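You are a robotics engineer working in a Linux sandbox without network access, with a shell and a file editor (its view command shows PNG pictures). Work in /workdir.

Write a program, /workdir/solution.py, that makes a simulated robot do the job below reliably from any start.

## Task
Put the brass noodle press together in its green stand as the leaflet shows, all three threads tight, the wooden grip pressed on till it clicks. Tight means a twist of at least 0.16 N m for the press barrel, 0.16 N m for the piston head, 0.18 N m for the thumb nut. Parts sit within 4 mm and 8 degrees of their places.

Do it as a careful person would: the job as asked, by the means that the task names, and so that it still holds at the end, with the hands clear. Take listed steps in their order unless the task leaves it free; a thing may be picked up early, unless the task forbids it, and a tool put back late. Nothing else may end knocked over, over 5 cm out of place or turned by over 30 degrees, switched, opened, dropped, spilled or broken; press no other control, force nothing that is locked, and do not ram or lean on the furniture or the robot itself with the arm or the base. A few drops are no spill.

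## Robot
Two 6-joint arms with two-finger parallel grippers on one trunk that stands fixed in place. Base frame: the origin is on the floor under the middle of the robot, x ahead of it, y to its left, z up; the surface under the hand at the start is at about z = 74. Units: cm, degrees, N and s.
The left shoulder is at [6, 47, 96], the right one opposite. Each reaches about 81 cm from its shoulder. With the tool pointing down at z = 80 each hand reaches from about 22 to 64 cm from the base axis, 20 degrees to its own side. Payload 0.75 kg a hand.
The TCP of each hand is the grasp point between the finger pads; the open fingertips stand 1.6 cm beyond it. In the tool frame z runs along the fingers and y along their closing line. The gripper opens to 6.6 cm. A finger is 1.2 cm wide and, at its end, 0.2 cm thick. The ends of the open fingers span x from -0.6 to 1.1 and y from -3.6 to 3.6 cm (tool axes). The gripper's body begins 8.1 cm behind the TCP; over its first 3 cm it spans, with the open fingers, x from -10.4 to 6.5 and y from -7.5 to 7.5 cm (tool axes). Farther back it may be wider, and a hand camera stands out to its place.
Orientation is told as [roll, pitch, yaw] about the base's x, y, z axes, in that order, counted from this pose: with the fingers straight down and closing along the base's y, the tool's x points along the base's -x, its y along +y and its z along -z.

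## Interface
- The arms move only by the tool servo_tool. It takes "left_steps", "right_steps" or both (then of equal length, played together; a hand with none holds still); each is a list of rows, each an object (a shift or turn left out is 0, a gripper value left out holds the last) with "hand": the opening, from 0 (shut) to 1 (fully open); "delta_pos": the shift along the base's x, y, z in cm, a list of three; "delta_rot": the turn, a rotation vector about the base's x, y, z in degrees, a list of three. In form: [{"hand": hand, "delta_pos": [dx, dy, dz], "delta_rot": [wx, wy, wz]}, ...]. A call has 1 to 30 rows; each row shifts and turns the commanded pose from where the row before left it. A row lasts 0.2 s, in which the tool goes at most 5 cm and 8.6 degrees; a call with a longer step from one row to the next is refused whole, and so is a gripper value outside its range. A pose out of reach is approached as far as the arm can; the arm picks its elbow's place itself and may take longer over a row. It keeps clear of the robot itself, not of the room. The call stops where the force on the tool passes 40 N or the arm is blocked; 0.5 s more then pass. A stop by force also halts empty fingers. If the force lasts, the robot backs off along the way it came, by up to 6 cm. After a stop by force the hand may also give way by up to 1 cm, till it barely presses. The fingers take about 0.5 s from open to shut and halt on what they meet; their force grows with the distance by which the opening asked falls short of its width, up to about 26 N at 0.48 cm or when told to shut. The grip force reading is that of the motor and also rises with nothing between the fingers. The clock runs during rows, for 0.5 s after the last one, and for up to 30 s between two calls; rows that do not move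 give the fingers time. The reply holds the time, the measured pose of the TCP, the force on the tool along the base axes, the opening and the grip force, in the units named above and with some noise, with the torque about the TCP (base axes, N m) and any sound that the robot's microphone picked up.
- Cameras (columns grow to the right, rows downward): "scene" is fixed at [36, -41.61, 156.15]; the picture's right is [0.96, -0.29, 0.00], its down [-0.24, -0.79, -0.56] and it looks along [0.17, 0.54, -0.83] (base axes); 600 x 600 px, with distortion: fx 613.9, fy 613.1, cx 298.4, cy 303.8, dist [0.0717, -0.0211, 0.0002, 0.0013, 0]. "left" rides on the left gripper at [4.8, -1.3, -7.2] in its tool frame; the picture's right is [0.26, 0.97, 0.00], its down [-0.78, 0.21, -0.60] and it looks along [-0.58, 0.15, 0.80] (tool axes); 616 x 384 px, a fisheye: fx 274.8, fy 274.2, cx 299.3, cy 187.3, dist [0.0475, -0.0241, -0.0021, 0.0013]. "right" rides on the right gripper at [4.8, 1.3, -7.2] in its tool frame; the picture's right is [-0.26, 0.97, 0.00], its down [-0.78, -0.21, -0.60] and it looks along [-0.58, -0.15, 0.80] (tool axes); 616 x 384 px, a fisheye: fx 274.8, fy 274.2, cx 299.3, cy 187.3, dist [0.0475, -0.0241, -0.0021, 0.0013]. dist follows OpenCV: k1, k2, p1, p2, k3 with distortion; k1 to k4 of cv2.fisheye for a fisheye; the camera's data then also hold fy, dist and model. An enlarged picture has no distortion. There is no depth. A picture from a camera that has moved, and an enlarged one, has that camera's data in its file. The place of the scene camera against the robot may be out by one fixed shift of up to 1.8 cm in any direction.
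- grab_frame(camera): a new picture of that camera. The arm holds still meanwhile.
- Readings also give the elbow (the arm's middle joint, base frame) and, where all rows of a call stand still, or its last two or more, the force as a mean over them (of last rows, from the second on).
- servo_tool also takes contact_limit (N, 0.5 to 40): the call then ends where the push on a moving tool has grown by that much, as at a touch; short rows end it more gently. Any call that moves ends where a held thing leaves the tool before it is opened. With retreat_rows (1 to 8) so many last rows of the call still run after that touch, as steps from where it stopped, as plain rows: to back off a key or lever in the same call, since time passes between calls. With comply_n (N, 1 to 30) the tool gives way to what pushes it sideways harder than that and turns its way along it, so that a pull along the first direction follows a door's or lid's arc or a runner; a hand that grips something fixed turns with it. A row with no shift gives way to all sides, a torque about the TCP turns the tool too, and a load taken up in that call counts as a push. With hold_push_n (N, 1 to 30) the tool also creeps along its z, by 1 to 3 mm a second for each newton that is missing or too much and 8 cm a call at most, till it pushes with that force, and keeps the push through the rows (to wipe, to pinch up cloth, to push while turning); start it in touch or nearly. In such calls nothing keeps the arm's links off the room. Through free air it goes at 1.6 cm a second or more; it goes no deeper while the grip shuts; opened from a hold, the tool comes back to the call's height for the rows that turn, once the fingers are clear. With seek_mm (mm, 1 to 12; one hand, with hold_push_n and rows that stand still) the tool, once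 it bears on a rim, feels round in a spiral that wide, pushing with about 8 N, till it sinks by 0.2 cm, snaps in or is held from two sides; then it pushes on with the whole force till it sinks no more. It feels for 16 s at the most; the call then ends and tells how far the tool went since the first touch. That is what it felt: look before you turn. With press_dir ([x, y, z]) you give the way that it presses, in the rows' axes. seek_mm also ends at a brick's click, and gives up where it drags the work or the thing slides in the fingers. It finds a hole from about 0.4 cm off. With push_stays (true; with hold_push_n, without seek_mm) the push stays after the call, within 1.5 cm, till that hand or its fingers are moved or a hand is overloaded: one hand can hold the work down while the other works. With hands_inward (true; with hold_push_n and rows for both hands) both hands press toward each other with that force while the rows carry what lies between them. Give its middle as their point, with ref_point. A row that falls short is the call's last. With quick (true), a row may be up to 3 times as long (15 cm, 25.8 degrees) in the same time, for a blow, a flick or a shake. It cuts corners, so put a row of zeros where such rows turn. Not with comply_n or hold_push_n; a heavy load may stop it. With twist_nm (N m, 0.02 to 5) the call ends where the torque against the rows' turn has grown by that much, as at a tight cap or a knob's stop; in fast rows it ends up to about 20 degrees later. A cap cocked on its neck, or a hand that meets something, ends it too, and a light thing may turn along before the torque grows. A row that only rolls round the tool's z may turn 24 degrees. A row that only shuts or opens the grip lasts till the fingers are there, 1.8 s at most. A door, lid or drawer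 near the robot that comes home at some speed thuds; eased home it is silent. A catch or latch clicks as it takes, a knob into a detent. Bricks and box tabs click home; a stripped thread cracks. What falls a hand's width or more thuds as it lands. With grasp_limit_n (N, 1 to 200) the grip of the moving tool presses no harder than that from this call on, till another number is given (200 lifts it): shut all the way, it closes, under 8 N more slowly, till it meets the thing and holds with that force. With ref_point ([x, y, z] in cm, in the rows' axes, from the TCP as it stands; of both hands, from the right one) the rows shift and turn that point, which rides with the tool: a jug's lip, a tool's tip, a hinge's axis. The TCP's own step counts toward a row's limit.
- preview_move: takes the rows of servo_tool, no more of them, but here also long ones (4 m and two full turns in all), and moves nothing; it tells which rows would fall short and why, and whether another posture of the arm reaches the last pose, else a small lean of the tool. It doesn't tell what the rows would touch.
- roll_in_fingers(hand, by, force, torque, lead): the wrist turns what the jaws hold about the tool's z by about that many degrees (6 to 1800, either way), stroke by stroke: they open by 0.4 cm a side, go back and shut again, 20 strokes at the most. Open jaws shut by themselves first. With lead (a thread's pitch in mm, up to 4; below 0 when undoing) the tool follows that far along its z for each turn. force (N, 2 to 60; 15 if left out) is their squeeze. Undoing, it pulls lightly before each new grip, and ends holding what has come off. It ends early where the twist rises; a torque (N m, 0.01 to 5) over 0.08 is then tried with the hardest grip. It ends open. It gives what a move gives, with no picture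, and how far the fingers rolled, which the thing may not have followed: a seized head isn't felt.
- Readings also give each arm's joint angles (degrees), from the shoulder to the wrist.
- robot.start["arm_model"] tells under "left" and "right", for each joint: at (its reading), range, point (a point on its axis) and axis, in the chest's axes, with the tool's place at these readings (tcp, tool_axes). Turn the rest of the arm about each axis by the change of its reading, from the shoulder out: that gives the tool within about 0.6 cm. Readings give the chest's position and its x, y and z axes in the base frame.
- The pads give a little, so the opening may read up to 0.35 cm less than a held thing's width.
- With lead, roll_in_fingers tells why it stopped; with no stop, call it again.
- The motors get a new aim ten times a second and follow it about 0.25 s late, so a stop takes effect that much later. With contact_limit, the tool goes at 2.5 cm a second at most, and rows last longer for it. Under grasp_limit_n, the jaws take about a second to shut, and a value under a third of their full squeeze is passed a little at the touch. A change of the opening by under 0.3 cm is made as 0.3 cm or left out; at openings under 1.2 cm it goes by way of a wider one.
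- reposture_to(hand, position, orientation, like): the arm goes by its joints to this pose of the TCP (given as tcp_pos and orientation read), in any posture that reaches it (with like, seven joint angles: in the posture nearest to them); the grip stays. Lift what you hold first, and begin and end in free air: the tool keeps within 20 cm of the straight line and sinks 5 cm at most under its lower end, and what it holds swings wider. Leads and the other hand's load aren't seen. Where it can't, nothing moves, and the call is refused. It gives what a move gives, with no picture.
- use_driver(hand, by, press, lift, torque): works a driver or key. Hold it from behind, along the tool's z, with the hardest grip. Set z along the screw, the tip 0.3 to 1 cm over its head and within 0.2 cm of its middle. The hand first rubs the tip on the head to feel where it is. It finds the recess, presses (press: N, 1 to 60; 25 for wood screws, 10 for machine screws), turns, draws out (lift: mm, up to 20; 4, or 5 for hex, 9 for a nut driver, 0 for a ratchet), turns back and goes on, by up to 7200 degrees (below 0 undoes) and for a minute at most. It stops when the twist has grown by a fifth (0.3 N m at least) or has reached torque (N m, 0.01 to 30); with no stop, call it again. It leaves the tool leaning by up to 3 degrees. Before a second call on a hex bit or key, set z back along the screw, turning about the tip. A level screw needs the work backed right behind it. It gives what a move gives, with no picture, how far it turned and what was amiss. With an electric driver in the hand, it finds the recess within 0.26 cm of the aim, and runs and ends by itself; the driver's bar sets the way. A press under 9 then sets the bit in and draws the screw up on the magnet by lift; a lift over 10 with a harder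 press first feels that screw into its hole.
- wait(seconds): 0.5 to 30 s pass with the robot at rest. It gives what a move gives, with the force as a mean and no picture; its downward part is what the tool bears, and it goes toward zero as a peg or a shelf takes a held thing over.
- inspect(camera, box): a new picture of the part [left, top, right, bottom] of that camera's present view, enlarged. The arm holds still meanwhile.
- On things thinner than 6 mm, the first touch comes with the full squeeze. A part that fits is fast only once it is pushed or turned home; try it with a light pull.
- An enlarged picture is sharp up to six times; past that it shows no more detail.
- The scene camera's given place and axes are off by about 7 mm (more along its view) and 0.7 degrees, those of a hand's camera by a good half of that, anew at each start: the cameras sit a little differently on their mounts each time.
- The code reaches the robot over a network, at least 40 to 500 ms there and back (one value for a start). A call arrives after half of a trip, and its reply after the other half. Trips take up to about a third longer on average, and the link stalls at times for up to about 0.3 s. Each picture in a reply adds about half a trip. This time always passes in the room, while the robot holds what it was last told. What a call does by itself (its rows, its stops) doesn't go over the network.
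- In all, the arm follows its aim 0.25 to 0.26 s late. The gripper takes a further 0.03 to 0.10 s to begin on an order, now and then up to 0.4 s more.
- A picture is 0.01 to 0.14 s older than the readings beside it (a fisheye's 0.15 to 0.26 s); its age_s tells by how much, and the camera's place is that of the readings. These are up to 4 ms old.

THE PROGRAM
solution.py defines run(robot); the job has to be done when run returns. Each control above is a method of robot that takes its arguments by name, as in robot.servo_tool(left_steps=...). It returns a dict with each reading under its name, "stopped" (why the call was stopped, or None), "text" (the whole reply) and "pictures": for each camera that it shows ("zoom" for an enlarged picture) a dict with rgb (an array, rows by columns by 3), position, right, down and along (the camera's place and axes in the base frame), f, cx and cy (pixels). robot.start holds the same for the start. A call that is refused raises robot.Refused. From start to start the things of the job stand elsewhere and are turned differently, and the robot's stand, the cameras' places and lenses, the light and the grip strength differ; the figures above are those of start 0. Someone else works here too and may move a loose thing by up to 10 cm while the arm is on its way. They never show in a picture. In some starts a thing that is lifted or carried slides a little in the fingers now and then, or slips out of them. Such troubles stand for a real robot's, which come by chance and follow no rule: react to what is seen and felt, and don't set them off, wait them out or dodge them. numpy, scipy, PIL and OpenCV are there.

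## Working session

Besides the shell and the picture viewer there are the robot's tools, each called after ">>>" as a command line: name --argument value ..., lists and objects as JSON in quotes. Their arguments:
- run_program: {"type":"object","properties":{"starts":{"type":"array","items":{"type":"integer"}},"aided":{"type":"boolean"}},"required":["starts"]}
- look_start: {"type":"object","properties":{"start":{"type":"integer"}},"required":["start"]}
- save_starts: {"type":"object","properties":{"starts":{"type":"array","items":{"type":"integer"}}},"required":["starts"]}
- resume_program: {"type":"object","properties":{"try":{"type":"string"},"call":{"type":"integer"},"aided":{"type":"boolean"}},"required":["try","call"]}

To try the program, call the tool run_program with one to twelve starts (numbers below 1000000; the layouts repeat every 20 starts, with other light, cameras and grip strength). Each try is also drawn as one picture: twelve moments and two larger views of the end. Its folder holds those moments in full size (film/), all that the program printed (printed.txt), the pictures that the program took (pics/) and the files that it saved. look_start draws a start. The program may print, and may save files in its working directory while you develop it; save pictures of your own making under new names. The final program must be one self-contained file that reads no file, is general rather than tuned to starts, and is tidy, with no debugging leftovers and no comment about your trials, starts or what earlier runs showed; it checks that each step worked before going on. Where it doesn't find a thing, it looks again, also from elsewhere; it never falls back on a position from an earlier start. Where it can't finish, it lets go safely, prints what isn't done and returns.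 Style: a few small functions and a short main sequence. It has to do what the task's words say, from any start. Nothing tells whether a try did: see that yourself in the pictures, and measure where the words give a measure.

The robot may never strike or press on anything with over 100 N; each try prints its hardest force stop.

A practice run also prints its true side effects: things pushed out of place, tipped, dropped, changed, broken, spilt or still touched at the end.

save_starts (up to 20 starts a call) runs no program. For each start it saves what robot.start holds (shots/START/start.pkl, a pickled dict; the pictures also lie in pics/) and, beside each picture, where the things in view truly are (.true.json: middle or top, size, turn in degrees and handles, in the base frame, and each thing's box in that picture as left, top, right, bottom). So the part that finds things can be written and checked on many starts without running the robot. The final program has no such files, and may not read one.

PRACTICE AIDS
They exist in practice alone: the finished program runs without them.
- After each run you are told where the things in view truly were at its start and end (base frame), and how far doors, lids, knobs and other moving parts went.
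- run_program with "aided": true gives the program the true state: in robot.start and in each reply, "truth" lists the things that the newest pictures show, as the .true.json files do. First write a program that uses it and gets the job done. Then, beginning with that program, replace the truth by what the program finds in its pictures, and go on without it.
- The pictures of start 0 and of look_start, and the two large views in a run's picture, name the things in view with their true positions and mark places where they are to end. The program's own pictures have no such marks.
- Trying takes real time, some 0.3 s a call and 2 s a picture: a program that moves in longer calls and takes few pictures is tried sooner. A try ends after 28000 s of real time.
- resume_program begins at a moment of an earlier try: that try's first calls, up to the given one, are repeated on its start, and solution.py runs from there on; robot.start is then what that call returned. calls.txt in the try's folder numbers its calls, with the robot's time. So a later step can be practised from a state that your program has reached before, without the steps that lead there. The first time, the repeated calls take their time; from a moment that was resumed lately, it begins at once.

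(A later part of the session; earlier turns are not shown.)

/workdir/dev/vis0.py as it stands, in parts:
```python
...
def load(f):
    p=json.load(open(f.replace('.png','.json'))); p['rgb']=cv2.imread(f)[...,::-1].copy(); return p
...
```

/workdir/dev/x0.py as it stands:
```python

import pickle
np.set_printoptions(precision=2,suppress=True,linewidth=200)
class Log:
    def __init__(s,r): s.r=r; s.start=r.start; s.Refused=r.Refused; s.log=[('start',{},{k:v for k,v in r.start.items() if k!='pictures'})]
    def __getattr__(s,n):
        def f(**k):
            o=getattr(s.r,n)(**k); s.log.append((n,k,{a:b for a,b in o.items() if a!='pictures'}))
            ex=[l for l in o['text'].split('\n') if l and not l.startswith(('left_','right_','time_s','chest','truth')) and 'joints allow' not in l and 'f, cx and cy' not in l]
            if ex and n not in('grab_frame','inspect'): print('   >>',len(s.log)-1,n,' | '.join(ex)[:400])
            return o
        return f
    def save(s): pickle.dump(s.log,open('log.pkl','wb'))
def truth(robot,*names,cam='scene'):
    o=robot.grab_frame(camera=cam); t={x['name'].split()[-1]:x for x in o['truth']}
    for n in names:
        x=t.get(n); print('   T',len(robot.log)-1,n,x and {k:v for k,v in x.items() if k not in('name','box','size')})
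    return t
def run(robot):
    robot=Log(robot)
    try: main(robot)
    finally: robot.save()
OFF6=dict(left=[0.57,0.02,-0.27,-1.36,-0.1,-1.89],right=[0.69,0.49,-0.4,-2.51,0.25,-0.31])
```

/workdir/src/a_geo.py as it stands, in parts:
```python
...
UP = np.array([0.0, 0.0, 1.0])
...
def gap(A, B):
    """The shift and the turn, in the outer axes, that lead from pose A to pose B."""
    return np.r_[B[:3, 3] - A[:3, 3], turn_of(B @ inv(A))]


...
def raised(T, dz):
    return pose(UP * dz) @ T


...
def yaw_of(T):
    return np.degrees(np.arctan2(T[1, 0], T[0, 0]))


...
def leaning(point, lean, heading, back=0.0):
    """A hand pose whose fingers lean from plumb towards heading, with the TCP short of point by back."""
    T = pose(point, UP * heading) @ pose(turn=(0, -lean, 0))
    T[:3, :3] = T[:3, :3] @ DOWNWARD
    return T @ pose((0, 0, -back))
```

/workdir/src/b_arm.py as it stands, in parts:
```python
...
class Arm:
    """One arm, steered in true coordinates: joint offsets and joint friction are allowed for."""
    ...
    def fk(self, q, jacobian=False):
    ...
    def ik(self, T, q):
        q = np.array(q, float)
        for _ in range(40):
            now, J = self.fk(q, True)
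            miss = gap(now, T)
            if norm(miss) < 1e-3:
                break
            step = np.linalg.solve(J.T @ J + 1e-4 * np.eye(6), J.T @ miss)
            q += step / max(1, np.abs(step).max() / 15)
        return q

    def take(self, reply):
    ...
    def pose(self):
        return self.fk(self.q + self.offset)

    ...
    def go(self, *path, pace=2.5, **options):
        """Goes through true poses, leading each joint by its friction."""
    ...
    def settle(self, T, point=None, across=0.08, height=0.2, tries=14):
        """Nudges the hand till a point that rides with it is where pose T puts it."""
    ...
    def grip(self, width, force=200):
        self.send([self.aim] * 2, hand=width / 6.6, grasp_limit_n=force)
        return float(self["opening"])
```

```bash
cd /workdir; cat > dev/reach.py <<'E'
import pickle,types
exec(open('src/a_geo.py').read()+open('src/b_arm.py').read())
np.set_printoptions(precision=0,suppress=True,linewidth=200)
r=types.SimpleNamespace(start=pickle.load(open('shots/6/start.pkl','rb')))
A={s:Arm(r,s) for s in('left','right')}
def sol(a,P,lean,h):
    az=np.degrees(np.arctan2(*(np.array(P)-a.points[1])[1::-1]))
    q=np.array([az*(1 if a.side=='right' else -1),45,65,0,40,0.])
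    for l,hh in zip(np.linspace(20,lean,4),np.linspace(az,az+h,4)): q=a.ik(leaning(P,l,hh),q)
    return q,norm(gap(a.fk(q),leaning(P,lean,az+h)))
for side,P in(('left',(51.1,4,85)),('left',(51.1,4,95.3)),('right',(51.1,4,85)),('right',(51.1,4,95.3)),('right',(51.1,-1.2,97.5)),('right',(62.1,-13,77.2)),('right',(47.1,-13.2,76.2)),('right',(47.1,-24,76.2)),('right',(55.1,-24,76)),('right',(63.1,-24,78))):
    print(side,P)
    for lean in(35,40,45,50):
        print('  ',lean,*[f'{h}:{q[[1,2,3,4]]}'+('!' if e>.01 else '') for h in(0,20,30,40,50,60) for q,e in[sol(A[side],P,lean,h)]])
E
python3 dev/reach.py
```

```text
left (51.1, 4, 85)
   35 0:[41. 76.  0. 28.] 20:[ 42.  73. -25.  35.] 30:[ 44.  69. -31.  41.] 40:[ 47.  64. -34.  49.] 50:[ 51.  57. -35.  58.] 60:[ 56.  47. -35.  68.]
   40 0:[39. 81.  0. 20.] 20:[ 41.  78. -35.  28.] 30:[ 43.  74. -41.  37.] 40:[ 46.  68. -43.  46.] 50:[ 50.  60. -43.  56.] 60:[ 55.  50. -42.  66.]
   45 0:[38. 86.  0. 11.] 20:[ 40.  82. -50.  24.] 30:[ 42.  78. -53.  33.] 40:[ 45.  72. -52.  43.] 50:[ 50.  63. -50.  54.] 60:[ 55.  53. -48.  65.]
   50 0:[38. 89.  0.  3.] 20:[ 40.  86. -70.  21.] 30:[ 42.  81. -66.  32.] 40:[ 45.  75. -62.  42.] 50:[ 50.  66. -58.  53.] 60:[ 55.  55. -54.  65.]
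left (51.1, 4, 95.3)
   35 0:[33. 68.  0. 43.] 20:[ 35.  65. -18.  49.] 30:[ 38.  61. -25.  55.] 40:[ 41.  55. -29.  62.] 50:[ 46.  46. -31.  71.] 60:[ 53.  33. -33.  82.]
   40 0:[31. 74.  0. 35.] 20:[ 33.  71. -24.  41.] 30:[ 36.  67. -31.  49.] 40:[ 39.  60. -35.  57.] 50:[ 44.  52. -37.  67.] 60:[ 51.  39. -38.  78.]
   45 0:[29. 80.  0. 26.] 20:[ 31.  76. -32.  35.] 30:[ 34.  72. -39.  43.] 40:[ 38.  65. -43.  53.] 50:[ 43.  56. -44.  64.] 60:[ 49.  44. -44.  76.]
   50 0:[28. 85.  0. 17.] 20:[ 30.  81. -44.  29.] 30:[ 33.  76. -49.  39.] 40:[ 37.  69. -51.  50.] 50:[ 42.  60. -51.  61.] 60:[ 49.  48. -50.  73.]
right (51.1, 4, 85)
   35 0:[ 93. -29.   0.  81.] 20:[ 91. -24.  14.  81.] 30:[ 88. -18.  20.  81.] 40:[82. -5. 25. 79.] 50:[67. 24. 31. 71.]! 60:[69. 20. 32. 78.]!
   40 0:[ 98. -36.   0.  79.] 20:[ 96. -32.  16.  79.] 30:[ 93. -26.  23.  80.] 40:[ 88. -15.  29.  80.] 50:[78.  6. 35. 77.]! 60:[80.  1. 36. 84.]!
   45 0:[102. -43.   0.  76.] 20:[100. -38.  18.  77.] 30:[ 97. -32.  26.  78.] 40:[ 92. -22.  33.  79.] 50:[83. -4. 39. 78.] 60:[74. 16. 43. 77.]!
   50 0:[106. -47.   0.  72.] 20:[104. -43.  20.  73.] 30:[101. -37.  29.  75.] 40:[ 96. -27.  37.  77.] 50:[ 88. -11.  43.  78.] 60:[79.  8. 47. 79.]!
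right (51.1, 4, 95.3)
   35 0:[ 77. -17.   0.  85.] 20:[53. 32. 15. 63.] 30:[67.  5. 20. 79.] 40:[67.  6. 25. 83.]! 50:[67.  6. 28. 87.]! 60:[67.  6. 31. 92.]!
   40 0:[ 83. -28.   0.  84.] 20:[ 81. -22.  16.  84.] 30:[ 77. -14.  23.  83.] 40:[65. 11. 29. 77.]! 50:[61. 21. 34. 78.]! 60:[68.  6. 36. 90.]!
   45 0:[ 88. -36.   0.  83.] 20:[ 86. -30.  18.  83.] 30:[ 82. -23.  25.  83.] 40:[ 76. -10.  33.  82.] 50:[61. 22. 39. 75.]! 60:[64. 17. 41. 83.]!
   50 0:[ 92. -42.   0.  80.] 20:[ 90. -37.  20.  81.] 30:[ 87. -30.  28.  81.] 40:[ 82. -19.  36.  82.] 50:[67. 11. 44. 77.]! 60:[61. 24. 47. 79.]!
right (51.1, -1.2, 97.5)
   35 0:[37. 57.  0. 50.] 20:[40. 53. 16. 56.] 30:[43. 48. 22. 62.] 40:[47. 39. 27. 70.] 50:[56. 22. 30. 83.] 60:[69. -2. 32. 98.]!
   40 0:[34. 65.  0. 41.] 20:[37. 61. 21. 48.] 30:[39. 55. 28. 55.] 40:[44. 47. 32. 64.] 50:[51. 35. 35. 75.] 60:[62. 13. 37. 90.]!
   45 0:[32. 71.  0. 32.] 20:[34. 67. 28. 40.] 30:[37. 62. 35. 49.] 40:[42. 54. 39. 58.] 50:[48. 42. 41. 70.] 60:[62. 14. 42. 87.]
   50 0:[30. 76.  0. 23.] 20:[33. 72. 37. 34.] 30:[36. 67. 44. 44.] 40:[40. 59. 47. 54.] 50:[46. 48. 48. 66.] 60:[56. 28. 48. 81.]
right (62.1, -13, 77.2)
   35 0:[55. 64.  0. 26.] 20:[57. 61. 26. 33.] 30:[59. 56. 32. 40.] 40:[63. 49. 34. 49.] 50:[68. 38. 35. 59.] 60:[83.  8. 33. 78.]!
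   40 0:[54. 70. -0. 17.] 20:[55. 66. 37. 26.] 30:[58. 61. 42. 35.] 40:[61. 54. 43. 45.] 50:[67. 43. 42. 56.] 60:[77. 22. 40. 71.]
   45 0:[53. 74. -0.  8.] 20:[55. 70. 54. 22.] 30:[57. 65. 55. 32.] 40:[61. 57. 53. 42.] 50:[66. 46. 50. 54.] 60:[75. 27. 46. 68.]
   50 0:[53. 78.  0. -0.] 20:[55. 74. 76. 20.] 30:[57. 68. 69. 30.] 40:[61. 60. 63. 41.] 50:[66. 49. 58. 53.] 60:[75. 30. 53. 67.]
right (47.1, -13.2, 76.2)
   35 0:[ 38. 104.  -0.   4.] 20:[ 39. 101.  63.  16.] 30:[40. 99. 60. 24.] 40:[42. 95. 56. 32.] 50:[44. 90. 52. 40.] 60:[47. 84. 47. 48.]
   40 0:[ 38. 107.   0.  -5.] 20:[ 39. 104.  91.  16.] 30:[ 40. 101.  78.  24.] 40:[42. 97. 69. 32.] 50:[45. 92. 61. 41.] 60:[47. 85. 55. 49.]
   45 0:[ 38. 110.   0. -13.] 20:[ 40. 107. 113.  20.] 30:[ 41. 104.  94.  27.] 40:[43. 99. 80. 34.] 50:[45. 93. 70. 43.] 60:[48. 86. 61. 51.]
   50 0:[ 39. 112.   0. -22.] 20:[ 41. 109. 126.  26.] 30:[ 42. 105. 106.  31.] 40:[ 44. 100.  90.  38.] 50:[47. 94. 77. 45.] 60:[50. 87. 67. 54.]
right (47.1, -24, 76.2)
   35 0:[ 31. 119.   0.  -5.] 20:[ 32. 117.  93.  15.] 30:[ 33. 114.  80.  21.] 40:[ 35. 111.  69.  28.] 50:[ 37. 106.  61.  35.] 60:[ 39. 102.  54.  43.]
   40 0:[ 32. 122.   0. -13.] 20:[ 33. 119. 116.  19.] 30:[ 34. 116.  96.  25.] 40:[ 36. 112.  82.  31.] 50:[ 38. 108.  70.  38.] 60:[ 40. 102.  61.  45.]
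   45 0:[ 33. 124.   0. -22.] 20:[ 34. 121. 129.  25.] 30:[ 35. 118. 108.  30.] 40:[ 37. 114.  91.  35.] 50:[ 39. 109.  78.  41.] 60:[ 41. 103.  67.  48.]
   50 0:[ 34. 126.   0. -31.] 20:[ 35. 123. 136.  33.] 30:[ 37. 120. 116.  35.] 40:[ 38. 115.  99.  40.] 50:[ 40. 109.  84.  45.] 60:[ 43. 103.  73.  52.]
right (55.1, -24, 76)
   35 0:[ 39. 101.  -0.   5.] 20:[40. 99. 59. 17.] 30:[42. 96. 58. 24.] 40:[43. 92. 54. 32.] 50:[46. 87. 50. 40.] 60:[48. 81. 46. 49.]
   40 0:[ 39. 104.   0.  -4.] 20:[ 40. 102.  87.  16.] 30:[42. 99. 76. 24.] 40:[44. 94. 67. 33.] 50:[46. 89. 60. 41.] 60:[49. 82. 54. 50.]
   45 0:[ 40. 107.   0. -12.] 20:[ 41. 104. 110.  20.] 30:[ 42. 101.  92.  27.] 40:[44. 96. 78. 35.] 50:[47. 90. 68. 43.] 60:[50. 83. 60. 52.]
   50 0:[ 41. 110.   0. -20.] 20:[ 42. 107. 124.  25.] 30:[ 43. 103. 104.  31.] 40:[45. 98. 88. 38.] 50:[48. 91. 76. 46.] 60:[51. 83. 66. 54.]
right (63.1, -24, 78)
   35 0:[47. 80. -0. 19.] 20:[48. 77. 32. 26.] 30:[50. 73. 38. 34.] 40:[52. 68. 40. 42.] 50:[56. 61. 39. 51.] 60:[60. 52. 38. 60.]
   40 0:[46. 84. -0. 10.] 20:[47. 81. 48. 21.] 30:[49. 77. 51. 30.] 40:[52. 71. 50. 39.] 50:[56. 64. 48. 49.] 60:[60. 54. 45. 60.]
   45 0:[46. 88. -0.  2.] 20:[47. 84. 71. 19.] 30:[49. 80. 66. 29.] 40:[52. 74. 61. 38.] 50:[56. 66. 56. 49.] 60:[61. 56. 51. 60.]
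   50 0:[46. 91.  0. -7.] 20:[47. 87. 94. 20.] 30:[49. 83. 81. 29.] 40:[52. 76. 71. 39.] 50:[56. 68. 64. 49.] 60:[61. 57. 58. 60.]
```

```bash
cd /workdir; python3 - <<'E'
s=open('src/b_arm.py').read()
s=s.replace("""            q += step / max(1, np.abs(step).max() / 15)
""","""            q += step / max(1, np.abs(step).max() / 15)
            q[2] = max(q[2], 15)                                # the elbow stays up
""")
open('src/b_arm.py','w').write(s)
E
python3 dev/reach.py | sed -n 11,20p
```

```text
right (51.1, 4, 85)
   35 0:[53. 52.  0. 40.] 20:[56. 47. 19. 46.] 30:[59. 40. 24. 54.] 40:[66. 27. 28. 64.] 50:[81. 15. 29. 84.]! 60:[ 87.  15.  33. 100.]!
   40 0:[51. 59.  0. 30.] 20:[53. 54. 26. 38.] 30:[56. 48. 32. 46.] 40:[62. 38. 35. 57.] 50:[77. 15. 35. 76.]! 60:[86. 15. 37. 93.]!
   45 0:[49. 65. -0. 21.] 20:[51. 60. 35. 31.] 30:[54. 54. 41. 41.] 40:[59. 44. 43. 52.] 50:[68. 26. 42. 66.] 60:[77. 15. 42. 82.]!
   50 0:[48. 70. -0. 12.] 20:[50. 65. 49. 26.] 30:[53. 59. 52. 37.] 40:[58. 49. 51. 48.] 50:[66. 33. 49. 62.] 60:[76. 15. 48. 78.]!
right (51.1, 4, 95.3)
   35 0:[ 49.  39.   0. 416.] 20:[ 53.  32.  15. 423.] 30:[  61.   17. -160.  286.] 40:[  71.   15. -155.  272.]! 50:[  79.   15. -150.  255.]! 60:[ 40. 124. -27. 293.]!
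   40 0:[ 45.  50.   0. 405.] 20:[ 48.  44.  20. 412.] 30:[  52.   36. -154.  300.] 40:[  64.   15. -150.  284.]! 50:[  75.   15. -146.  267.]! 60:[  88.   15. -135.  238.]!
   45 0:[ 42.  58.   0. 395.] 20:[ 44.  53.  26. 404.] 30:[  48.   46. -147.  308.] 40:[  55.   33. -144.  296.] 50:[  73.   15. -142.  274.]! 60:[  79.   15. -137.  258.]!
   50 0:[ 39.  64.   0. 386.] 20:[ 42.  59.  34. 396.] 30:[  46.   53. -139.  314.] 40:[  52.   41. -136.  302.] 50:[  67.   15. -136.  284.]! 60:[  80.   15. -133.  264.]!
```

```bash
cd /workdir; tail -1 runs/015_start6/calls.txt; cat > dev/x4.py <<'E'
DEBUG=False
def heading(a): return yaw_of(a.pose@pose(turn=(0,180,0)))
def arc(P,lean,h0,h1,back,dz=0):
    n=int(abs(h0-h1)/6)+1
    return [leaning(P+UP*dz*t,lean,h0+(h1-h0)*t,back) for t in np.linspace(0,1,n+1)[1:]]
def stroke(a,P,lean,h0,h1,back,op=6.6,twist=.3,dz=0):
    a.go(*arc(P,lean,heading(a),h0,back))
    ok=a.settle(leaning(P,lean,h0,back),P,across=.15,height=.15)
    w=a.grip(0); Ts=arc(P,lean,h0,h1,back,dz)
    r=a.go(*Ts,twist_nm=twist); print('stroke',ok,w,r,round(heading(a)),gap(Ts[-1],a.pose)[:3],'T',a['torque'],a['opening'])
    a.grip(op); return r
def pick(a,T,force=200,op=6.6,up=6):
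    a.go(raised(T,up)); a.grip(op); a.settle(raised(T,up),across=.3,height=.4); a.go(raised(T,1.5)); a.settle(raised(T,1.5),across=.15,height=.3); a.go(T); a.settle(T,across=.2,height=.12)
    print('grip',a.grip(0,force),a['gripper_force'])
def arms(robot):
    L,R=Arm(robot,'left'),Arm(robot,'right')
    for a in L,R: a.offset=np.array(OFF6[a.side])
    return L,R
E
cat > dev/x5.py <<'E'
def main(robot):
    L,R=arms(robot)
    L.go(raised(L.pose,4)); L.go(leaning((30,25,95),10,-40))
    T=leaning((62.1,-13,77.15),43,50,back=.4)
    R.go(leaning((50,-20,95),35,45)); R.go(raised(T,13)); robot.grab_frame(camera='right'); pick(R,T); robot.grab_frame(camera='right'); R.go(raised(T,13)); truth(robot,'head'); robot.grab_frame(camera='right')
    P=np.array([51.1,4.1,85.3+2.25]); T=leaning(P,43,70,back=.4)
    R.go(raised(T,2.5)); R.go(raised(T,.6)); R.settle(raised(T,.6),P+UP*(.6-2.25)); truth(robot,'head','barrel'); robot.grab_frame(camera='right')
    for dz in(-.5,-1.2,-1.6,-2.0):
        R.go(raised(T,dz)); R.settle(raised(T,dz),tries=3); print(gap(raised(T,dz),R.pose),R['force'],R['torque']); truth(robot,'head','barrel')
    robot.grab_frame(camera='right')
    R.grip(6.6); t=truth(robot,'head','barrel')
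    for i in range(22):
        P=np.array([51.1,4.1,t['head']['foot_top_z'][0]+2.25])
        r=stroke(R,P,43,48.5+36,48.5-36,.4); t=truth(robot,'head','barrel')
        if not r: break
    robot.grab_frame(camera='right')
E
cat src/a_geo.py src/b_arm.py dev/x0.py dev/x4.py dev/x5.py > solution.py
```

```text
251 320.7 s grab_frame
```

>>> resume_program --try "015_start6" --call 251 --aided true

```text
start 6: the program ran to its end; ended at 603 s after 198 calls; force stops 0; side effects: none; picture: runs/016_start6/film.png
truly, at the start (base frame, cm): lugged ring middle [48.1, 20.0, 75.6], turned -80.0 degrees; noodle disc middle [48.1, 31.0, 76.0], turned -90.0 degrees; press crank middle [47.1, -13.2, 76.7], turned -78.0 degrees; steel washer middle [47.1, -24.0, 75.8], turned -90.0 degrees; press barrel middle [61.1, 24.0, 79.1], turned -105.0 degrees; piston head middle [62.1, -13.0, 81.3], turned -90.0 degrees; thumb nut middle [55.1, -24.0, 75.8], turned -90.0 degrees; crank grip middle [63.1, -24.0, 77.1], turned -90.0 degrees; press stand middle [51.1, 4.0, 75.9], turned -90.0 degrees; press board middle [57.1, 4.0, 74.9], turned -90.0 degrees
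truly, at the end (base frame, cm): lugged ring middle [51.0, 4.0, 77.0], turned -90.0 degrees; press crank middle [47.1, -13.2, 76.7], turned -78.0 degrees; steel washer middle [47.1, -24.0, 75.8], turned -90.0 degrees; press barrel middle [51.0, 4.0, 81.0], turned -177.0 degrees; piston head middle [51.0, 4.0, 89.2], turned -70.0 degrees; thumb nut middle [55.1, -24.0, 75.8], turned -90.0 degrees; crank grip middle [63.1, -24.0, 77.1], turned -90.0 degrees; press stand middle [51.1, 4.0, 75.9], turned -90.0 degrees; press board middle [57.1, 4.0, 74.9], turned -90.0 degrees; noodle press leaflet middle [84.6, 5.4, 87.3], turned -90.0 degrees; yellow napkin middle [52.6, 56.5, 75.6], its own corners [[56.7, 60.0, 74.1], [61.0, 49.7, 75.0], [53.3, 43.6, 74.1], [39.4, 67.2, 74.1]], 34% lying open
 0.09 -0.15  0.12] T [0.23 0.1  0.13] 5.76
   T 125 head {'centre': [51.1, 4.0, 89.4], 'yaw': 55.0, 'tilt': 0, 'foot_top_z': [83.0, 95.9]}
   T 125 barrel {'centre': [51.1, 4.0, 81.0], 'yaw': -178.0, 'tilt': 0, 'foot_top_z': [76.8, 85.3]}
stroke True 5.66 True 13 [ 0.17 -0.18 -0.07] T [0.24 0.01 0.13] 5.66
   T 132 head {'centre': [51.1, 3.9, 89.4], 'yaw': -18.0, 'tilt': 0, 'foot_top_z': [82.9, 95.8]}
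   T 132 barrel {'centre': [51.1, 3.9, 81.0], 'yaw': -177.0, 'tilt': 0, 'foot_top_z': [76.8, 85.3]}
stroke True 5.7 True 13 [ 0.32 -0.11 -0.02] T [0.06 0.06 0.16] 5.7
   T 138 head {'centre': [51.1, 4.0, 89.4], 'yaw': -84.0, 'tilt': 0, 'foot_top_z': [82.9, 95.8]}
   T 138 barrel {'centre': [51.1, 4.0, 81.0], 'yaw': -178.0, 'tilt': 0, 'foot_top_z': [76.8, 85.3]}
stroke True 5.72 True 13 [ 0.28 -0.08 -0.03] T [0.19 0.13 0.11] 5.68
   T 145 head {'centre': [51.1, 4.0, 89.3], 'yaw': -138.0, 'tilt': 0, 'foot_top_z': [82.9, 95.8]}
   T 145 barrel {'centre': [51.1, 4.0, 81.0], 'yaw': -178.0, 'tilt': 0, 'foot_top_z': [76.8, 85.3]}
stroke True 5.76 True 13 [-0.08 -0.18  0.02] T [0.15 0.15 0.13] 5.74
   T 158 head {'centre': [51.0, 4.0, 89.3], 'yaw': 153.0, 'tilt': 0, 'foot_top_z': [82.8, 95.7]}
   T 158 barrel {'centre': [51.0, 4.0, 81.0], 'yaw': -177.0, 'tilt': 0, 'foot_top_z': [76.8, 85.3]}
stroke True 5.68 True 13 [ 0.09 -0.19 -0.03] T [0.22 0.09 0.15] 5.72
   T 172 head {'centre': [51.1, 4.0, 89.2], 'yaw': 86.0, 'tilt': 0, 'foot_top_z': [82.8, 95.7]}
   T 172 barrel {'centre': [51.1, 4.0, 81.0], 'yaw': -176.0, 'tilt': 0, 'foot_top_z': [76.8, 85.3]}
stroke True 5.66 True 13 [ 0.3  -0.07 -0.09] T [0.09 0.01 0.16] 5.66
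   T 179 head {'centre': [51.2, 4.1, 89.2], 'yaw': 25.0, 'tilt': 0, 'foot_top_z': [82.8, 95.7]}
   T 179 barrel {'centre': [51.2, 4.1, 81.0], 'yaw': -177.0, 'tilt': 0, 'foot_top_z': [76.8, 85.3]}
stroke True 5.66 True 13 [ 0.19 -0.02 -0.08] T [0.31 0.08 0.2 ] 5.66
   T 186 head {'centre': [51.1, 4.0, 89.2], 'yaw': -46.0, 'tilt': 0, 'foot_top_z': [82.7, 95.6]}
   T 186 barrel {'centre': [51.1, 4.0, 81.0], 'yaw': -178.0, 'tilt': 0, 'foot_top_z': [76.8, 85.3]}
   >> 195 servo_tool stopped in row 8 (right hand): the torque grew by the amount asked; the commanded pose is now the measured one
stroke True 5.72 False 53 [-0.03 -0.32  0.07] T [ 0.02 -0.14 -0.1 ] 5.66
   T 197 head {'centre': [51.0, 4.0, 89.2], 'yaw': -70.0, 'tilt': 0, 'foot_top_z': [82.7, 95.6]}
   T 197 barrel {'centre': [51.0, 4.0, 81.0], 'yaw': -177.0, 'tilt': 0, 'foot_top_z': [76.8, 85.3]}
```

```bash
cd /workdir; cat runs/016_start6/printed.txt | cut -c1-250 | head -36
```

```text
grip 5.74 26.9
   T 18 head {'centre': [61.8, -13.2, 93.4], 'yaw': -90.0, 'tilt': 1, 'foot_top_z': [86.9, 100.0]}
   T 30 head {'centre': [51.1, 4.0, 92.3], 'yaw': -70.0, 'tilt': 0, 'foot_top_z': [85.8, 98.8]}
   T 30 barrel {'centre': [51.1, 4.1, 81.0], 'yaw': -178.0, 'tilt': 0, 'foot_top_z': [76.8, 85.3]}
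[-0.03 -0.08 -0.31 -0.06  0.28 -0.07] [-14.5 -12.2  -2.1] [ 0.05 -0.09 -0.09]
   T 36 head {'centre': [51.1, 3.9, 90.9], 'yaw': -70.0, 'tilt': 1, 'foot_top_z': [84.4, 97.4]}
   T 36 barrel {'centre': [51.1, 4.0, 81.1], 'yaw': -178.0, 'tilt': 0, 'foot_top_z': [76.8, 85.3]}
[-0.1  -0.11 -0.61 -0.38  0.51 -0.27] [12.5  9.3 -3.8] [0.02 0.18 0.06]
   T 41 head {'centre': [51.0, 3.8, 89.8], 'yaw': -71.0, 'tilt': 1, 'foot_top_z': [83.3, 96.3]}
   T 41 barrel {'centre': [51.0, 3.9, 81.1], 'yaw': -176.0, 'tilt': 1, 'foot_top_z': [76.8, 85.4]}
[ 0.06 -0.01 -0.03  0.31 -0.16  0.03] [-4.3 -4.9 -5.5] [-0.26  0.07  0.27]
   T 45 head {'centre': [51.2, 4.0, 90.0], 'yaw': -71.0, 'tilt': 0, 'foot_top_z': [83.6, 96.5]}
   T 45 barrel {'centre': [51.2, 4.0, 81.3], 'yaw': -176.0, 'tilt': 0, 'foot_top_z': [77.1, 85.6]}
[ 0.05  0.06  0.12 -0.18 -0.04  0.03] [-13.7 -12.1  -1.2] [ 0.15 -0.05 -0.13]
   T 49 head {'centre': [51.1, 4.1, 89.8], 'yaw': -71.0, 'tilt': 0, 'foot_top_z': [83.3, 96.2]}
   T 49 barrel {'centre': [51.1, 4.1, 81.0], 'yaw': -176.0, 'tilt': 0, 'foot_top_z': [76.8, 85.3]}
   T 52 head {'centre': [51.1, 4.1, 89.8], 'yaw': -71.0, 'tilt': 0, 'foot_top_z': [83.3, 96.2]}
   T 52 barrel {'centre': [51.1, 4.1, 81.0], 'yaw': -176.0, 'tilt': 0, 'foot_top_z': [76.8, 85.3]}
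stroke True 5.76 True 14 [ 0.05 -0.09 -0.06] T [0.17 0.13 0.11] 5.76
   T 59 head {'centre': [51.1, 4.0, 89.7], 'yaw': -142.0, 'tilt': 0, 'foot_top_z': [83.3, 96.2]}
   T 59 barrel {'centre': [51.1, 4.0, 81.0], 'yaw': -178.0, 'tilt': 0, 'foot_top_z': [76.8, 85.3]}
stroke True 5.66 True 13 [ 0.2  -0.16 -0.07] T [0.19 0.11 0.16] 5.66
   T 70 head {'centre': [51.1, 3.9, 89.7], 'yaw': 157.0, 'tilt': 0, 'foot_top_z': [83.2, 96.1]}
   T 70 barrel {'centre': [51.1, 3.9, 81.0], 'yaw': -178.0, 'tilt': 0, 'foot_top_z': [76.8, 85.3]}
stroke True 5.68 True 13 [ 0.29 -0.02  0.23] T [0.15 0.1  0.18] 5.68
   T 75 head {'centre': [51.1, 4.0, 89.6], 'yaw': 88.0, 'tilt': 0, 'foot_top_z': [83.2, 96.1]}
   T 75 barrel {'centre': [51.1, 4.0, 81.0], 'yaw': -178.0, 'tilt': 0, 'foot_top_z': [76.8, 85.3]}
stroke True 5.68 True 13 [ 0.3  -0.13  0.05] T [0.19 0.1  0.14] 5.68
   T 81 head {'centre': [51.1, 4.0, 89.6], 'yaw': 26.0, 'tilt': 0, 'foot_top_z': [83.2, 96.1]}
   T 81 barrel {'centre': [51.1, 4.0, 81.0], 'yaw': -178.0, 'tilt': 0, 'foot_top_z': [76.8, 85.3]}
stroke True 5.76 True 14 [ 0.22 -0.04  0.06] T [0.23 0.07 0.14] 5.76
   T 89 head {'centre': [51.1, 4.1, 89.6], 'yaw': -30.0, 'tilt': 0, 'foot_top_z': [83.1, 96.0]}
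   T 89 barrel {'centre': [51.1, 4.1, 81.0], 'yaw': -176.0, 'tilt': 0, 'foot_top_z': [76.8, 85.3]}
stroke True 5.76 True 13 [-0.08 -0.15  0.04] T [0.24 0.09 0.14] 5.76
   T 103 head {'centre': [51.1, 4.0, 89.5], 'yaw': -99.0, 'tilt': 0, 'foot_top_z': [83.1, 96.0]}
   T 103 barrel {'centre': [51.1, 4.0, 81.0], 'yaw': -177.0, 'tilt': 0, 'foot_top_z': [76.8, 85.3]}
```

```bash
cd /workdir; tail -1 runs/016_start6/calls.txt; cat > tools/m.py <<'E'
import cv2,glob,sys,numpy as np
cols=int(sys.argv[1]); sc=float(sys.argv[2]); fs=sys.argv[3:]
ims=[cv2.imread(f) for f in fs]; H=max(i.shape[0] for i in ims); W=max(i.shape[1] for i in ims); out=[]
for f,i in zip(fs,ims):
    c=np.zeros((H,W,3),np.uint8); c[:i.shape[0],:i.shape[1]]=i; c=cv2.resize(c,None,fx=sc,fy=sc,interpolation=cv2.INTER_AREA); cv2.putText(c,f.split('/')[-1][:-4],(3,12),0,.4,(255,0,255),1,cv2.LINE_AA); out.append(c)
out+=[out[0]*0]*(-len(out)%cols)
cv2.imwrite('/tmp/m.png',np.vstack([np.hstack(out[i:i+cols]) for i in range(0,len(out),cols)]))
E
python3 tools/m.py 3 0.85 $(ls runs/016_start6/pics/*right.png | tail -6)
```

```text
449 602.4 s grab_frame
```

View /tmp/m.png

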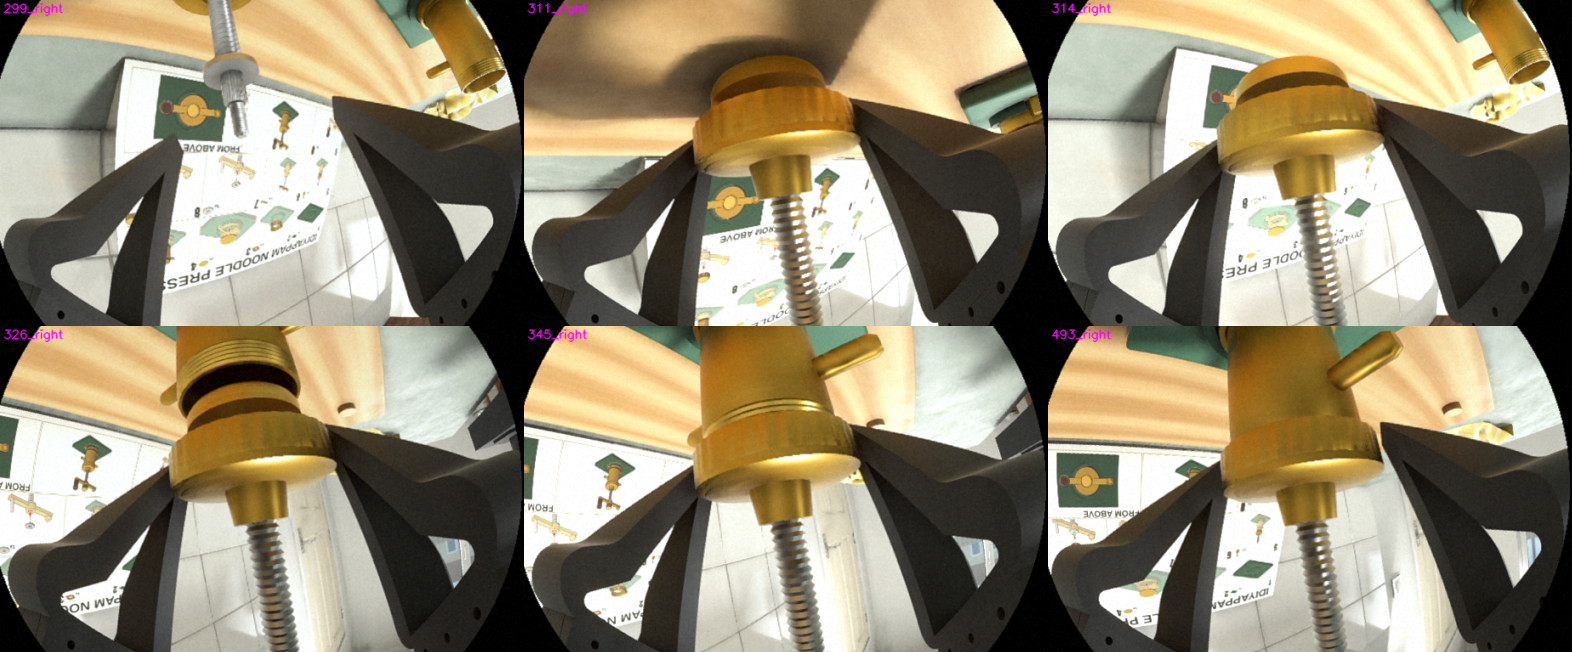

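```bash
cd /workdir; cat > dev/x5.py <<'E'
def main(robot):
    L,R=arms(robot)
    R.go(R.pose@pose((0,0,-7))); R.go(leaning((42,-12,88),43,75))
    T=leaning((47.1,-13.2,76.1),43,85,back=.9)
    R.go(raised(T,6)); robot.grab_frame(camera='right'); pick(R,T,op=4.5); robot.grab_frame(camera='right'); R.go(raised(T,21)); truth(robot,'crank'); robot.grab_frame(camera='right')
    P=np.array([51.0,4.0,92.8+1.2]); T=leaning(P,43,73,back=.9)
    R.go(raised(T,4.5)); R.go(raised(T,3.2)); R.settle(raised(T,3.2),P+UP*2); truth(robot,'head','crank'); robot.grab_frame(camera='right')
    for dz in(2.3,1.5,1,.5,0):
        R.go(raised(T,dz)); R.settle(raised(T,dz),P+UP*dz,tries=3); print(dz,gap(raised(T,dz),R.pose),R['force'],R['torque']); truth(robot,'head','crank')
    robot.grab_frame(camera='right')
    R.grip(4.5); t=truth(robot,'head','crank'); R.go(raised(T,5)); robot.grab_frame(camera='right')
E
cat src/a_geo.py src/b_arm.py dev/x0.py dev/x4.py dev/x5.py > solution.py
```

```text
(no output)
```

>>> resume_program --try "016_start6" --call 449 --aided true

```text
start 6: the program ran to its end; ended at 655 s after 57 calls; force stops 0; side effects: none; picture: runs/017_start6/film.png
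truly, at the start (base frame, cm): lugged ring middle [48.1, 20.0, 75.6], turned -80.0 degrees; noodle disc middle [48.1, 31.0, 76.0], turned -90.0 degrees; press crank middle [47.1, -13.2, 76.7], turned -78.0 degrees; steel washer middle [47.1, -24.0, 75.8], turned -90.0 degrees; press barrel middle [61.1, 24.0, 79.1], turned -105.0 degrees; piston head middle [62.1, -13.0, 81.3], turned -90.0 degrees; thumb nut middle [55.1, -24.0, 75.8], turned -90.0 degrees; crank grip middle [63.1, -24.0, 77.1], turned -90.0 degrees; press stand middle [51.1, 4.0, 75.9], turned -90.0 degrees; press board middle [57.1, 4.0, 74.9], turned -90.0 degrees
truly, at the end (base frame, cm): lugged ring middle [51.0, 4.0, 77.0], turned -91.0 degrees; press crank middle [51.0, 3.9, 94.7], turned -92.0 degrees; steel washer middle [47.1, -24.0, 75.8], turned -90.0 degrees; press barrel middle [51.0, 4.0, 81.0], turned -177.0 degrees; piston head middle [51.0, 4.0, 89.2], turned -70.0 degrees; thumb nut middle [55.1, -24.0, 75.8], turned -90.0 degrees; crank grip middle [63.1, -24.0, 77.1], turned -90.0 degrees; press stand middle [51.1, 4.0, 75.9], turned -90.0 degrees; press board middle [57.1, 4.0, 74.9], turned -90.0 degrees; noodle press leaflet middle [84.6, 5.4, 87.3], turned -90.0 degrees; yellow napkin middle [52.6, 56.5, 75.6], its own corners [[56.7, 60.0, 74.1], [61.0, 49.7, 75.0], [53.3, 43.6, 74.1], [39.4, 67.2, 74.1]], 34% lying open
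grip 2.24 26.9
   T 14 crank {'centre': [47.6, -12.5, 97.8], 'yaw': -80.0, 'tilt': 0, 'foot_top_z': [95.9, 99.7]}
   T 28 head {'centre': [51.0, 4.0, 89.2], 'yaw': -70.0, 'tilt': 0, 'foot_top_z': [82.7, 95.6]}
   T 28 crank {'centre': [50.9, 3.9, 98.0], 'yaw': -92.0, 'tilt': 1, 'foot_top_z': [96.1, 99.9]}
2.3 [-0.08 -0.01 -0.05 -0.13 -0.41  0.1 ] [4.2 2.4 0.3] [-0.18  0.08  0.11]
   T 33 head {'centre': [51.0, 4.0, 89.2], 'yaw': -70.0, 'tilt': 0, 'foot_top_z': [82.7, 95.6]}
   T 33 crank {'centre': [50.9, 3.9, 96.7], 'yaw': -92.0, 'tilt': 1, 'foot_top_z': [94.8, 98.7]}
1.5 [-0.04  0.   -0.11  0.28 -0.18 -0.07] [-6.3 -5.  -0.1] [-0.05 -0.01 -0.1 ]
   T 37 head {'centre': [51.0, 4.0, 89.2], 'yaw': -70.0, 'tilt': 0, 'foot_top_z': [82.7, 95.6]}
   T 37 crank {'centre': [50.9, 3.9, 96.1], 'yaw': -92.0, 'tilt': 0, 'foot_top_z': [94.2, 97.9]}
1 [ 0.08  0.07 -0.76 -0.25  0.39 -0.22] [ 9.   9.1 -3.1] [ 0.06 -0.18 -0.02]
   T 42 head {'centre': [51.0, 4.0, 89.2], 'yaw': -70.0, 'tilt': 0, 'foot_top_z': [82.7, 95.6]}
   T 42 crank {'centre': [51.0, 4.0, 94.9], 'yaw': -92.0, 'tilt': 1, 'foot_top_z': [93.0, 96.8]}
0.5 [-0.02 -0.07  0.1  -0.04  0.09 -0.11] [-5.2 -3.  -7. ] [ 0.03 -0.08 -0.13]
   T 47 head {'centre': [50.9, 3.9, 89.2], 'yaw': -70.0, 'tilt': 1, 'foot_top_z': [82.7, 95.7]}
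   T 47 crank {'centre': [50.9, 3.8, 95.3], 'yaw': -92.0, 'tilt': 1, 'foot_top_z': [93.3, 97.2]}
0 [ 0.06  0.04 -0.02  0.41 -0.13 -0.  ] [0.1 0.  2.3] [ 0.1  -0.13 -0.21]
   T 52 head {'centre': [51.0, 4.0, 89.2], 'yaw': -70.0, 'tilt': 0, 'foot_top_z': [82.7, 95.6]}
   T 52 crank {'centre': [51.0, 3.9, 94.7], 'yaw': -92.0, 'tilt': 0, 'foot_top_z': [92.8, 96.5]}
   T 55 head {'centre': [51.0, 4.0, 89.2], 'yaw': -70.0, 'tilt': 0, 'foot_top_z': [82.7, 95.6]}
   T 55 crank {'centre': [51.0, 3.9, 94.7], 'yaw': -92.0, 'tilt': 0, 'foot_top_z': [92.8, 96.5]}
```

```bash
cd /workdir; cat runs/017_start6/printed.txt | cut -c1-250 | head -6; tail -1 runs/017_start6/calls.txt; python3 tools/m.py 3 0.85 $(ls runs/017_start6/pics/*right.png | tail -6)
```

```text
grip 2.24 26.9
   T 14 crank {'centre': [47.6, -12.5, 97.8], 'yaw': -80.0, 'tilt': 0, 'foot_top_z': [95.9, 99.7]}
   T 28 head {'centre': [51.0, 4.0, 89.2], 'yaw': -70.0, 'tilt': 0, 'foot_top_z': [82.7, 95.6]}
   T 28 crank {'centre': [50.9, 3.9, 98.0], 'yaw': -92.0, 'tilt': 1, 'foot_top_z': [96.1, 99.9]}
2.3 [-0.08 -0.01 -0.05 -0.13 -0.41  0.1 ] [4.2 2.4 0.3] [-0.18  0.08  0.11]
   T 33 head {'centre': [51.0, 4.0, 89.2], 'yaw': -70.0, 'tilt': 0, 'foot_top_z': [82.7, 95.6]}
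506 655.2 s grab_frame
```

View /tmp/m.png

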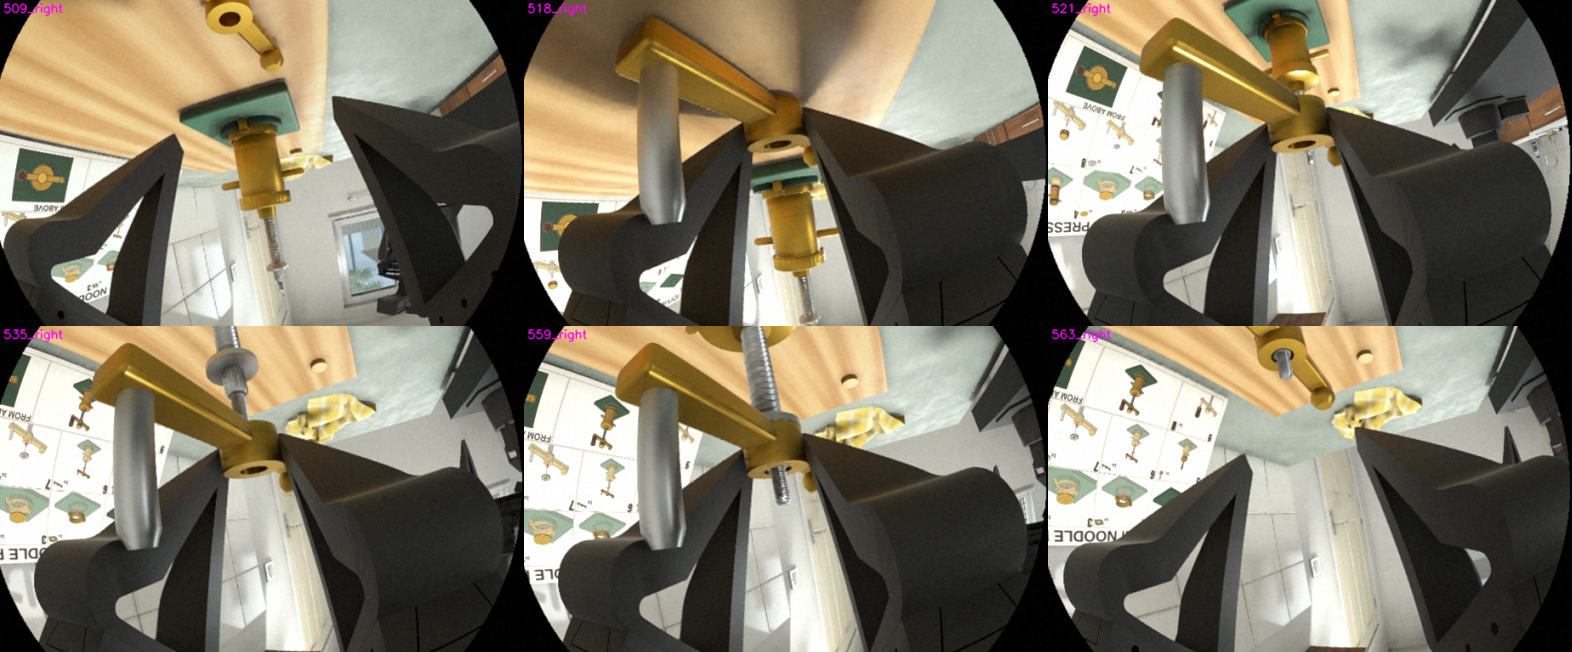

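```bash
cd /workdir; cat > dev/x5.py <<'E'
def main(robot):
    L,R=arms(robot)
    R.go(R.pose@pose((0,0,-7))); R.go(leaning((44,-20,99),43,20)); R.go(leaning((45,-24,88),43,0))
    T=leaning((47.1,-24,75.95),43,0,back=1.0)
    R.go(raised(T,4)); robot.grab_frame(camera='right'); pick(R,T,op=4,force=10); robot.grab_frame(camera='right'); R.go(raised(T,22)); truth(robot,'washer'); 
    P=np.array([51.0,4.0,95.6+.25]); T=leaning(P,43,45,back=1.0)
    R.go(raised(T,2)); R.go(raised(T,.3)); R.settle(raised(T,.3),P,across=.06); truth(robot,'head','washer'); robot.grab_frame(camera='right')
    for dz in(0,-.3):
        R.go(raised(T,dz)); print(dz,gap(raised(T,dz),R.pose),R['force'],R['torque']); truth(robot,'head','washer')
    robot.grab_frame(camera='right')
    R.grip(4); t=truth(robot,'head','washer'); R.go(raised(T,4)); robot.grab_frame(camera='right')
    R.go(R.pose@pose((0,0,-7))); R.go(leaning((52,-20,99),43,55)); R.go(leaning((52,-24,88),43,60))
    T=leaning((55.1,-24,76.0),43,60,back=.9)
    R.go(raised(T,4)); robot.grab_frame(camera='right'); pick(R,T,op=4.5); robot.grab_frame(camera='right'); R.go(raised(T,23)); truth(robot,'nut'); 
    P=np.array([51.0,4.0,95.6+1.1]); T=leaning(P,43,78,back=.9)
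    R.go(raised(T,2)); R.go(raised(T,.3)); R.settle(raised(T,.3),P-UP*.8,across=.06); truth(robot,'head','nut'); robot.grab_frame(camera='right')
    for dz in(0,-.3,-.6):
        R.go(raised(T,dz)); print(dz,gap(raised(T,dz),R.pose),R['force'],R['torque']); truth(robot,'head','nut')
    robot.grab_frame(camera='right')
E
cat src/a_geo.py src/b_arm.py dev/x0.py dev/x4.py dev/x5.py > solution.py
```

```text
(no output)
```

>>> resume_program --try "017_start6" --call 506 --aided true

```text
start 6: the program ran to its end; ended at 741 s after 81 calls; force stops 0; side effects: press nut is still touched; picture: runs/018_start6/film.png
truly, at the start (base frame, cm): lugged ring middle [48.1, 20.0, 75.6], turned -80.0 degrees; noodle disc middle [48.1, 31.0, 76.0], turned -90.0 degrees; press crank middle [47.1, -13.2, 76.7], turned -78.0 degrees; steel washer middle [47.1, -24.0, 75.8], turned -90.0 degrees; press barrel middle [61.1, 24.0, 79.1], turned -105.0 degrees; piston head middle [62.1, -13.0, 81.3], turned -90.0 degrees; thumb nut middle [55.1, -24.0, 75.8], turned -90.0 degrees; crank grip middle [63.1, -24.0, 77.1], turned -90.0 degrees; press stand middle [51.1, 4.0, 75.9], turned -90.0 degrees; press board middle [57.1, 4.0, 74.9], turned -90.0 degrees
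truly, at the end (base frame, cm): lugged ring middle [51.0, 4.0, 77.0], turned -91.0 degrees; press crank middle [51.0, 4.0, 94.7], turned -91.0 degrees; steel washer middle [36.1, 11.4, 74.1], turned 12.0 degrees; press barrel middle [51.0, 4.0, 81.0], turned -177.0 degrees; piston head middle [51.0, 4.0, 89.2], turned -70.0 degrees; thumb nut middle [51.0, 4.0, 96.1], turned -70.0 degrees; crank grip middle [63.1, -24.0, 77.1], turned -90.0 degrees; press stand middle [51.1, 4.0, 75.9], turned -90.0 degrees; press board middle [57.1, 4.0, 74.9], turned -90.0 degrees; noodle press leaflet middle [84.6, 5.4, 87.3], turned -90.0 degrees; yellow napkin middle [52.6, 56.5, 75.6], its own corners [[56.7, 60.0, 74.1], [61.0, 49.7, 75.0], [53.3, 43.6, 74.1], [39.4, 67.2, 74.1]], 34% lying open
grip 2.15 7.8
   T 21 washer {'centre': [49.2, -24.3, 99.1], 'yaw': -93.0, 'tilt': 4, 'foot_top_z': [98.9, 99.4]}
   T 30 head {'centre': [51.0, 4.0, 89.2], 'yaw': -70.0, 'tilt': 0, 'foot_top_z': [82.7, 95.6]}
   T 30 washer {'centre': [51.0, 4.2, 96.3], 'yaw': -46.0, 'tilt': 14, 'foot_top_z': [95.8, 96.7]}
0 [-0.17  0.14  0.25  0.44 -0.19  0.07] [2.  4.2 3.6] [-0.11  0.11 -0.07]
   T 33 head {'centre': [51.0, 4.0, 89.2], 'yaw': -70.0, 'tilt': 0, 'foot_top_z': [82.7, 95.6]}
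   T 33 washer {'centre': [50.9, 4.3, 96.0], 'yaw': -46.0, 'tilt': 14, 'foot_top_z': [95.6, 96.5]}
-0.3 [-0.08  0.01  0.21  0.26 -0.21  0.15] [-8.2 -7.2  2.6] [ 0.17  0.03 -0.08]
   T 35 head {'centre': [51.0, 4.0, 89.2], 'yaw': -70.0, 'tilt': 0, 'foot_top_z': [82.7, 95.6]}
   T 35 washer {'centre': [51.0, 4.2, 95.8], 'yaw': -46.0, 'tilt': 14, 'foot_top_z': [95.3, 96.2]}
   T 38 head {'centre': [51.0, 4.0, 89.2], 'yaw': -70.0, 'tilt': 0, 'foot_top_z': [82.7, 95.6]}
   T 38 washer {'centre': [50.8, 4.3, 95.3], 'yaw': -8.0, 'tilt': 77, 'foot_top_z': [93.9, 96.8]}
grip 2.43 27.3
   T 56 nut {'centre': [56.1, -24.1, 98.9], 'yaw': -91.0, 'tilt': 1, 'foot_top_z': [98.0, 99.8]}
   >> 60 servo_tool heard: thud
   T 73 head {'centre': [51.0, 4.0, 89.2], 'yaw': -70.0, 'tilt': 0, 'foot_top_z': [82.7, 95.6]}
   T 73 nut {'centre': [51.0, 4.0, 96.6], 'yaw': -71.0, 'tilt': 2, 'foot_top_z': [95.6, 97.5]}
0 [ 0.12  0.02 -0.05 -0.05 -0.2   0.04] [ 6.9  6.  -0.4] [-0.11  0.05 -0.02]
   T 76 head {'centre': [51.0, 4.0, 89.2], 'yaw': -70.0, 'tilt': 0, 'foot_top_z': [82.7, 95.6]}
   T 76 nut {'centre': [51.1, 4.0, 96.5], 'yaw': -71.0, 'tilt': 2, 'foot_top_z': [95.5, 97.4]}
-0.3 [ 0.02 -0.03 -0.14  0.13  0.04 -0.23] [17.3 14.6  2.3] [-0.14  0.04 -0.02]
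   T 78 head {'centre': [51.0, 4.0, 89.2], 'yaw': -70.0, 'tilt': 0, 'foot_top_z': [82.7, 95.6]}
   T 78 nut {'centre': [51.0, 4.0, 96.1], 'yaw': -70.0, 'tilt': 0, 'foot_top_z': [95.2, 97.0]}
-0.6 [ 0.02 -0.03  0.15  0.11 -0.02 -0.1 ] [ -9.8 -10.2  -3.1] [ 0.15 -0.04 -0.04]
   T 80 head {'centre': [51.0, 4.0, 89.2], 'yaw': -70.0, 'tilt': 0, 'foot_top_z': [82.7, 95.6]}
   T 80 nut {'centre': [51.0, 4.0, 96.1], 'yaw': -70.0, 'tilt': 0, 'foot_top_z': [95.2, 97.0]}
```

```bash
cd /workdir; cat runs/018_start6/printed.txt | cut -c1-250 | head -10; tail -1 runs/018_start6/calls.txt; python3 tools/m.py 3 0.85 $(ls runs/018_start6/pics/*right.png | tail -9)
```

```text
grip 2.15 7.8
   T 21 washer {'centre': [49.2, -24.3, 99.1], 'yaw': -93.0, 'tilt': 4, 'foot_top_z': [98.9, 99.4]}
   T 30 head {'centre': [51.0, 4.0, 89.2], 'yaw': -70.0, 'tilt': 0, 'foot_top_z': [82.7, 95.6]}
   T 30 washer {'centre': [51.0, 4.2, 96.3], 'yaw': -46.0, 'tilt': 14, 'foot_top_z': [95.8, 96.7]}
0 [-0.17  0.14  0.25  0.44 -0.19  0.07] [2.  4.2 3.6] [-0.11  0.11 -0.07]
   T 33 head {'centre': [51.0, 4.0, 89.2], 'yaw': -70.0, 'tilt': 0, 'foot_top_z': [82.7, 95.6]}
   T 33 washer {'centre': [50.9, 4.3, 96.0], 'yaw': -46.0, 'tilt': 14, 'foot_top_z': [95.6, 96.5]}
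-0.3 [-0.08  0.01  0.21  0.26 -0.21  0.15] [-8.2 -7.2  2.6] [ 0.17  0.03 -0.08]
   T 35 head {'centre': [51.0, 4.0, 89.2], 'yaw': -70.0, 'tilt': 0, 'foot_top_z': [82.7, 95.6]}
   T 35 washer {'centre': [51.0, 4.2, 95.8], 'yaw': -46.0, 'tilt': 14, 'foot_top_z': [95.3, 96.2]}
587 740.4 s grab_frame
```

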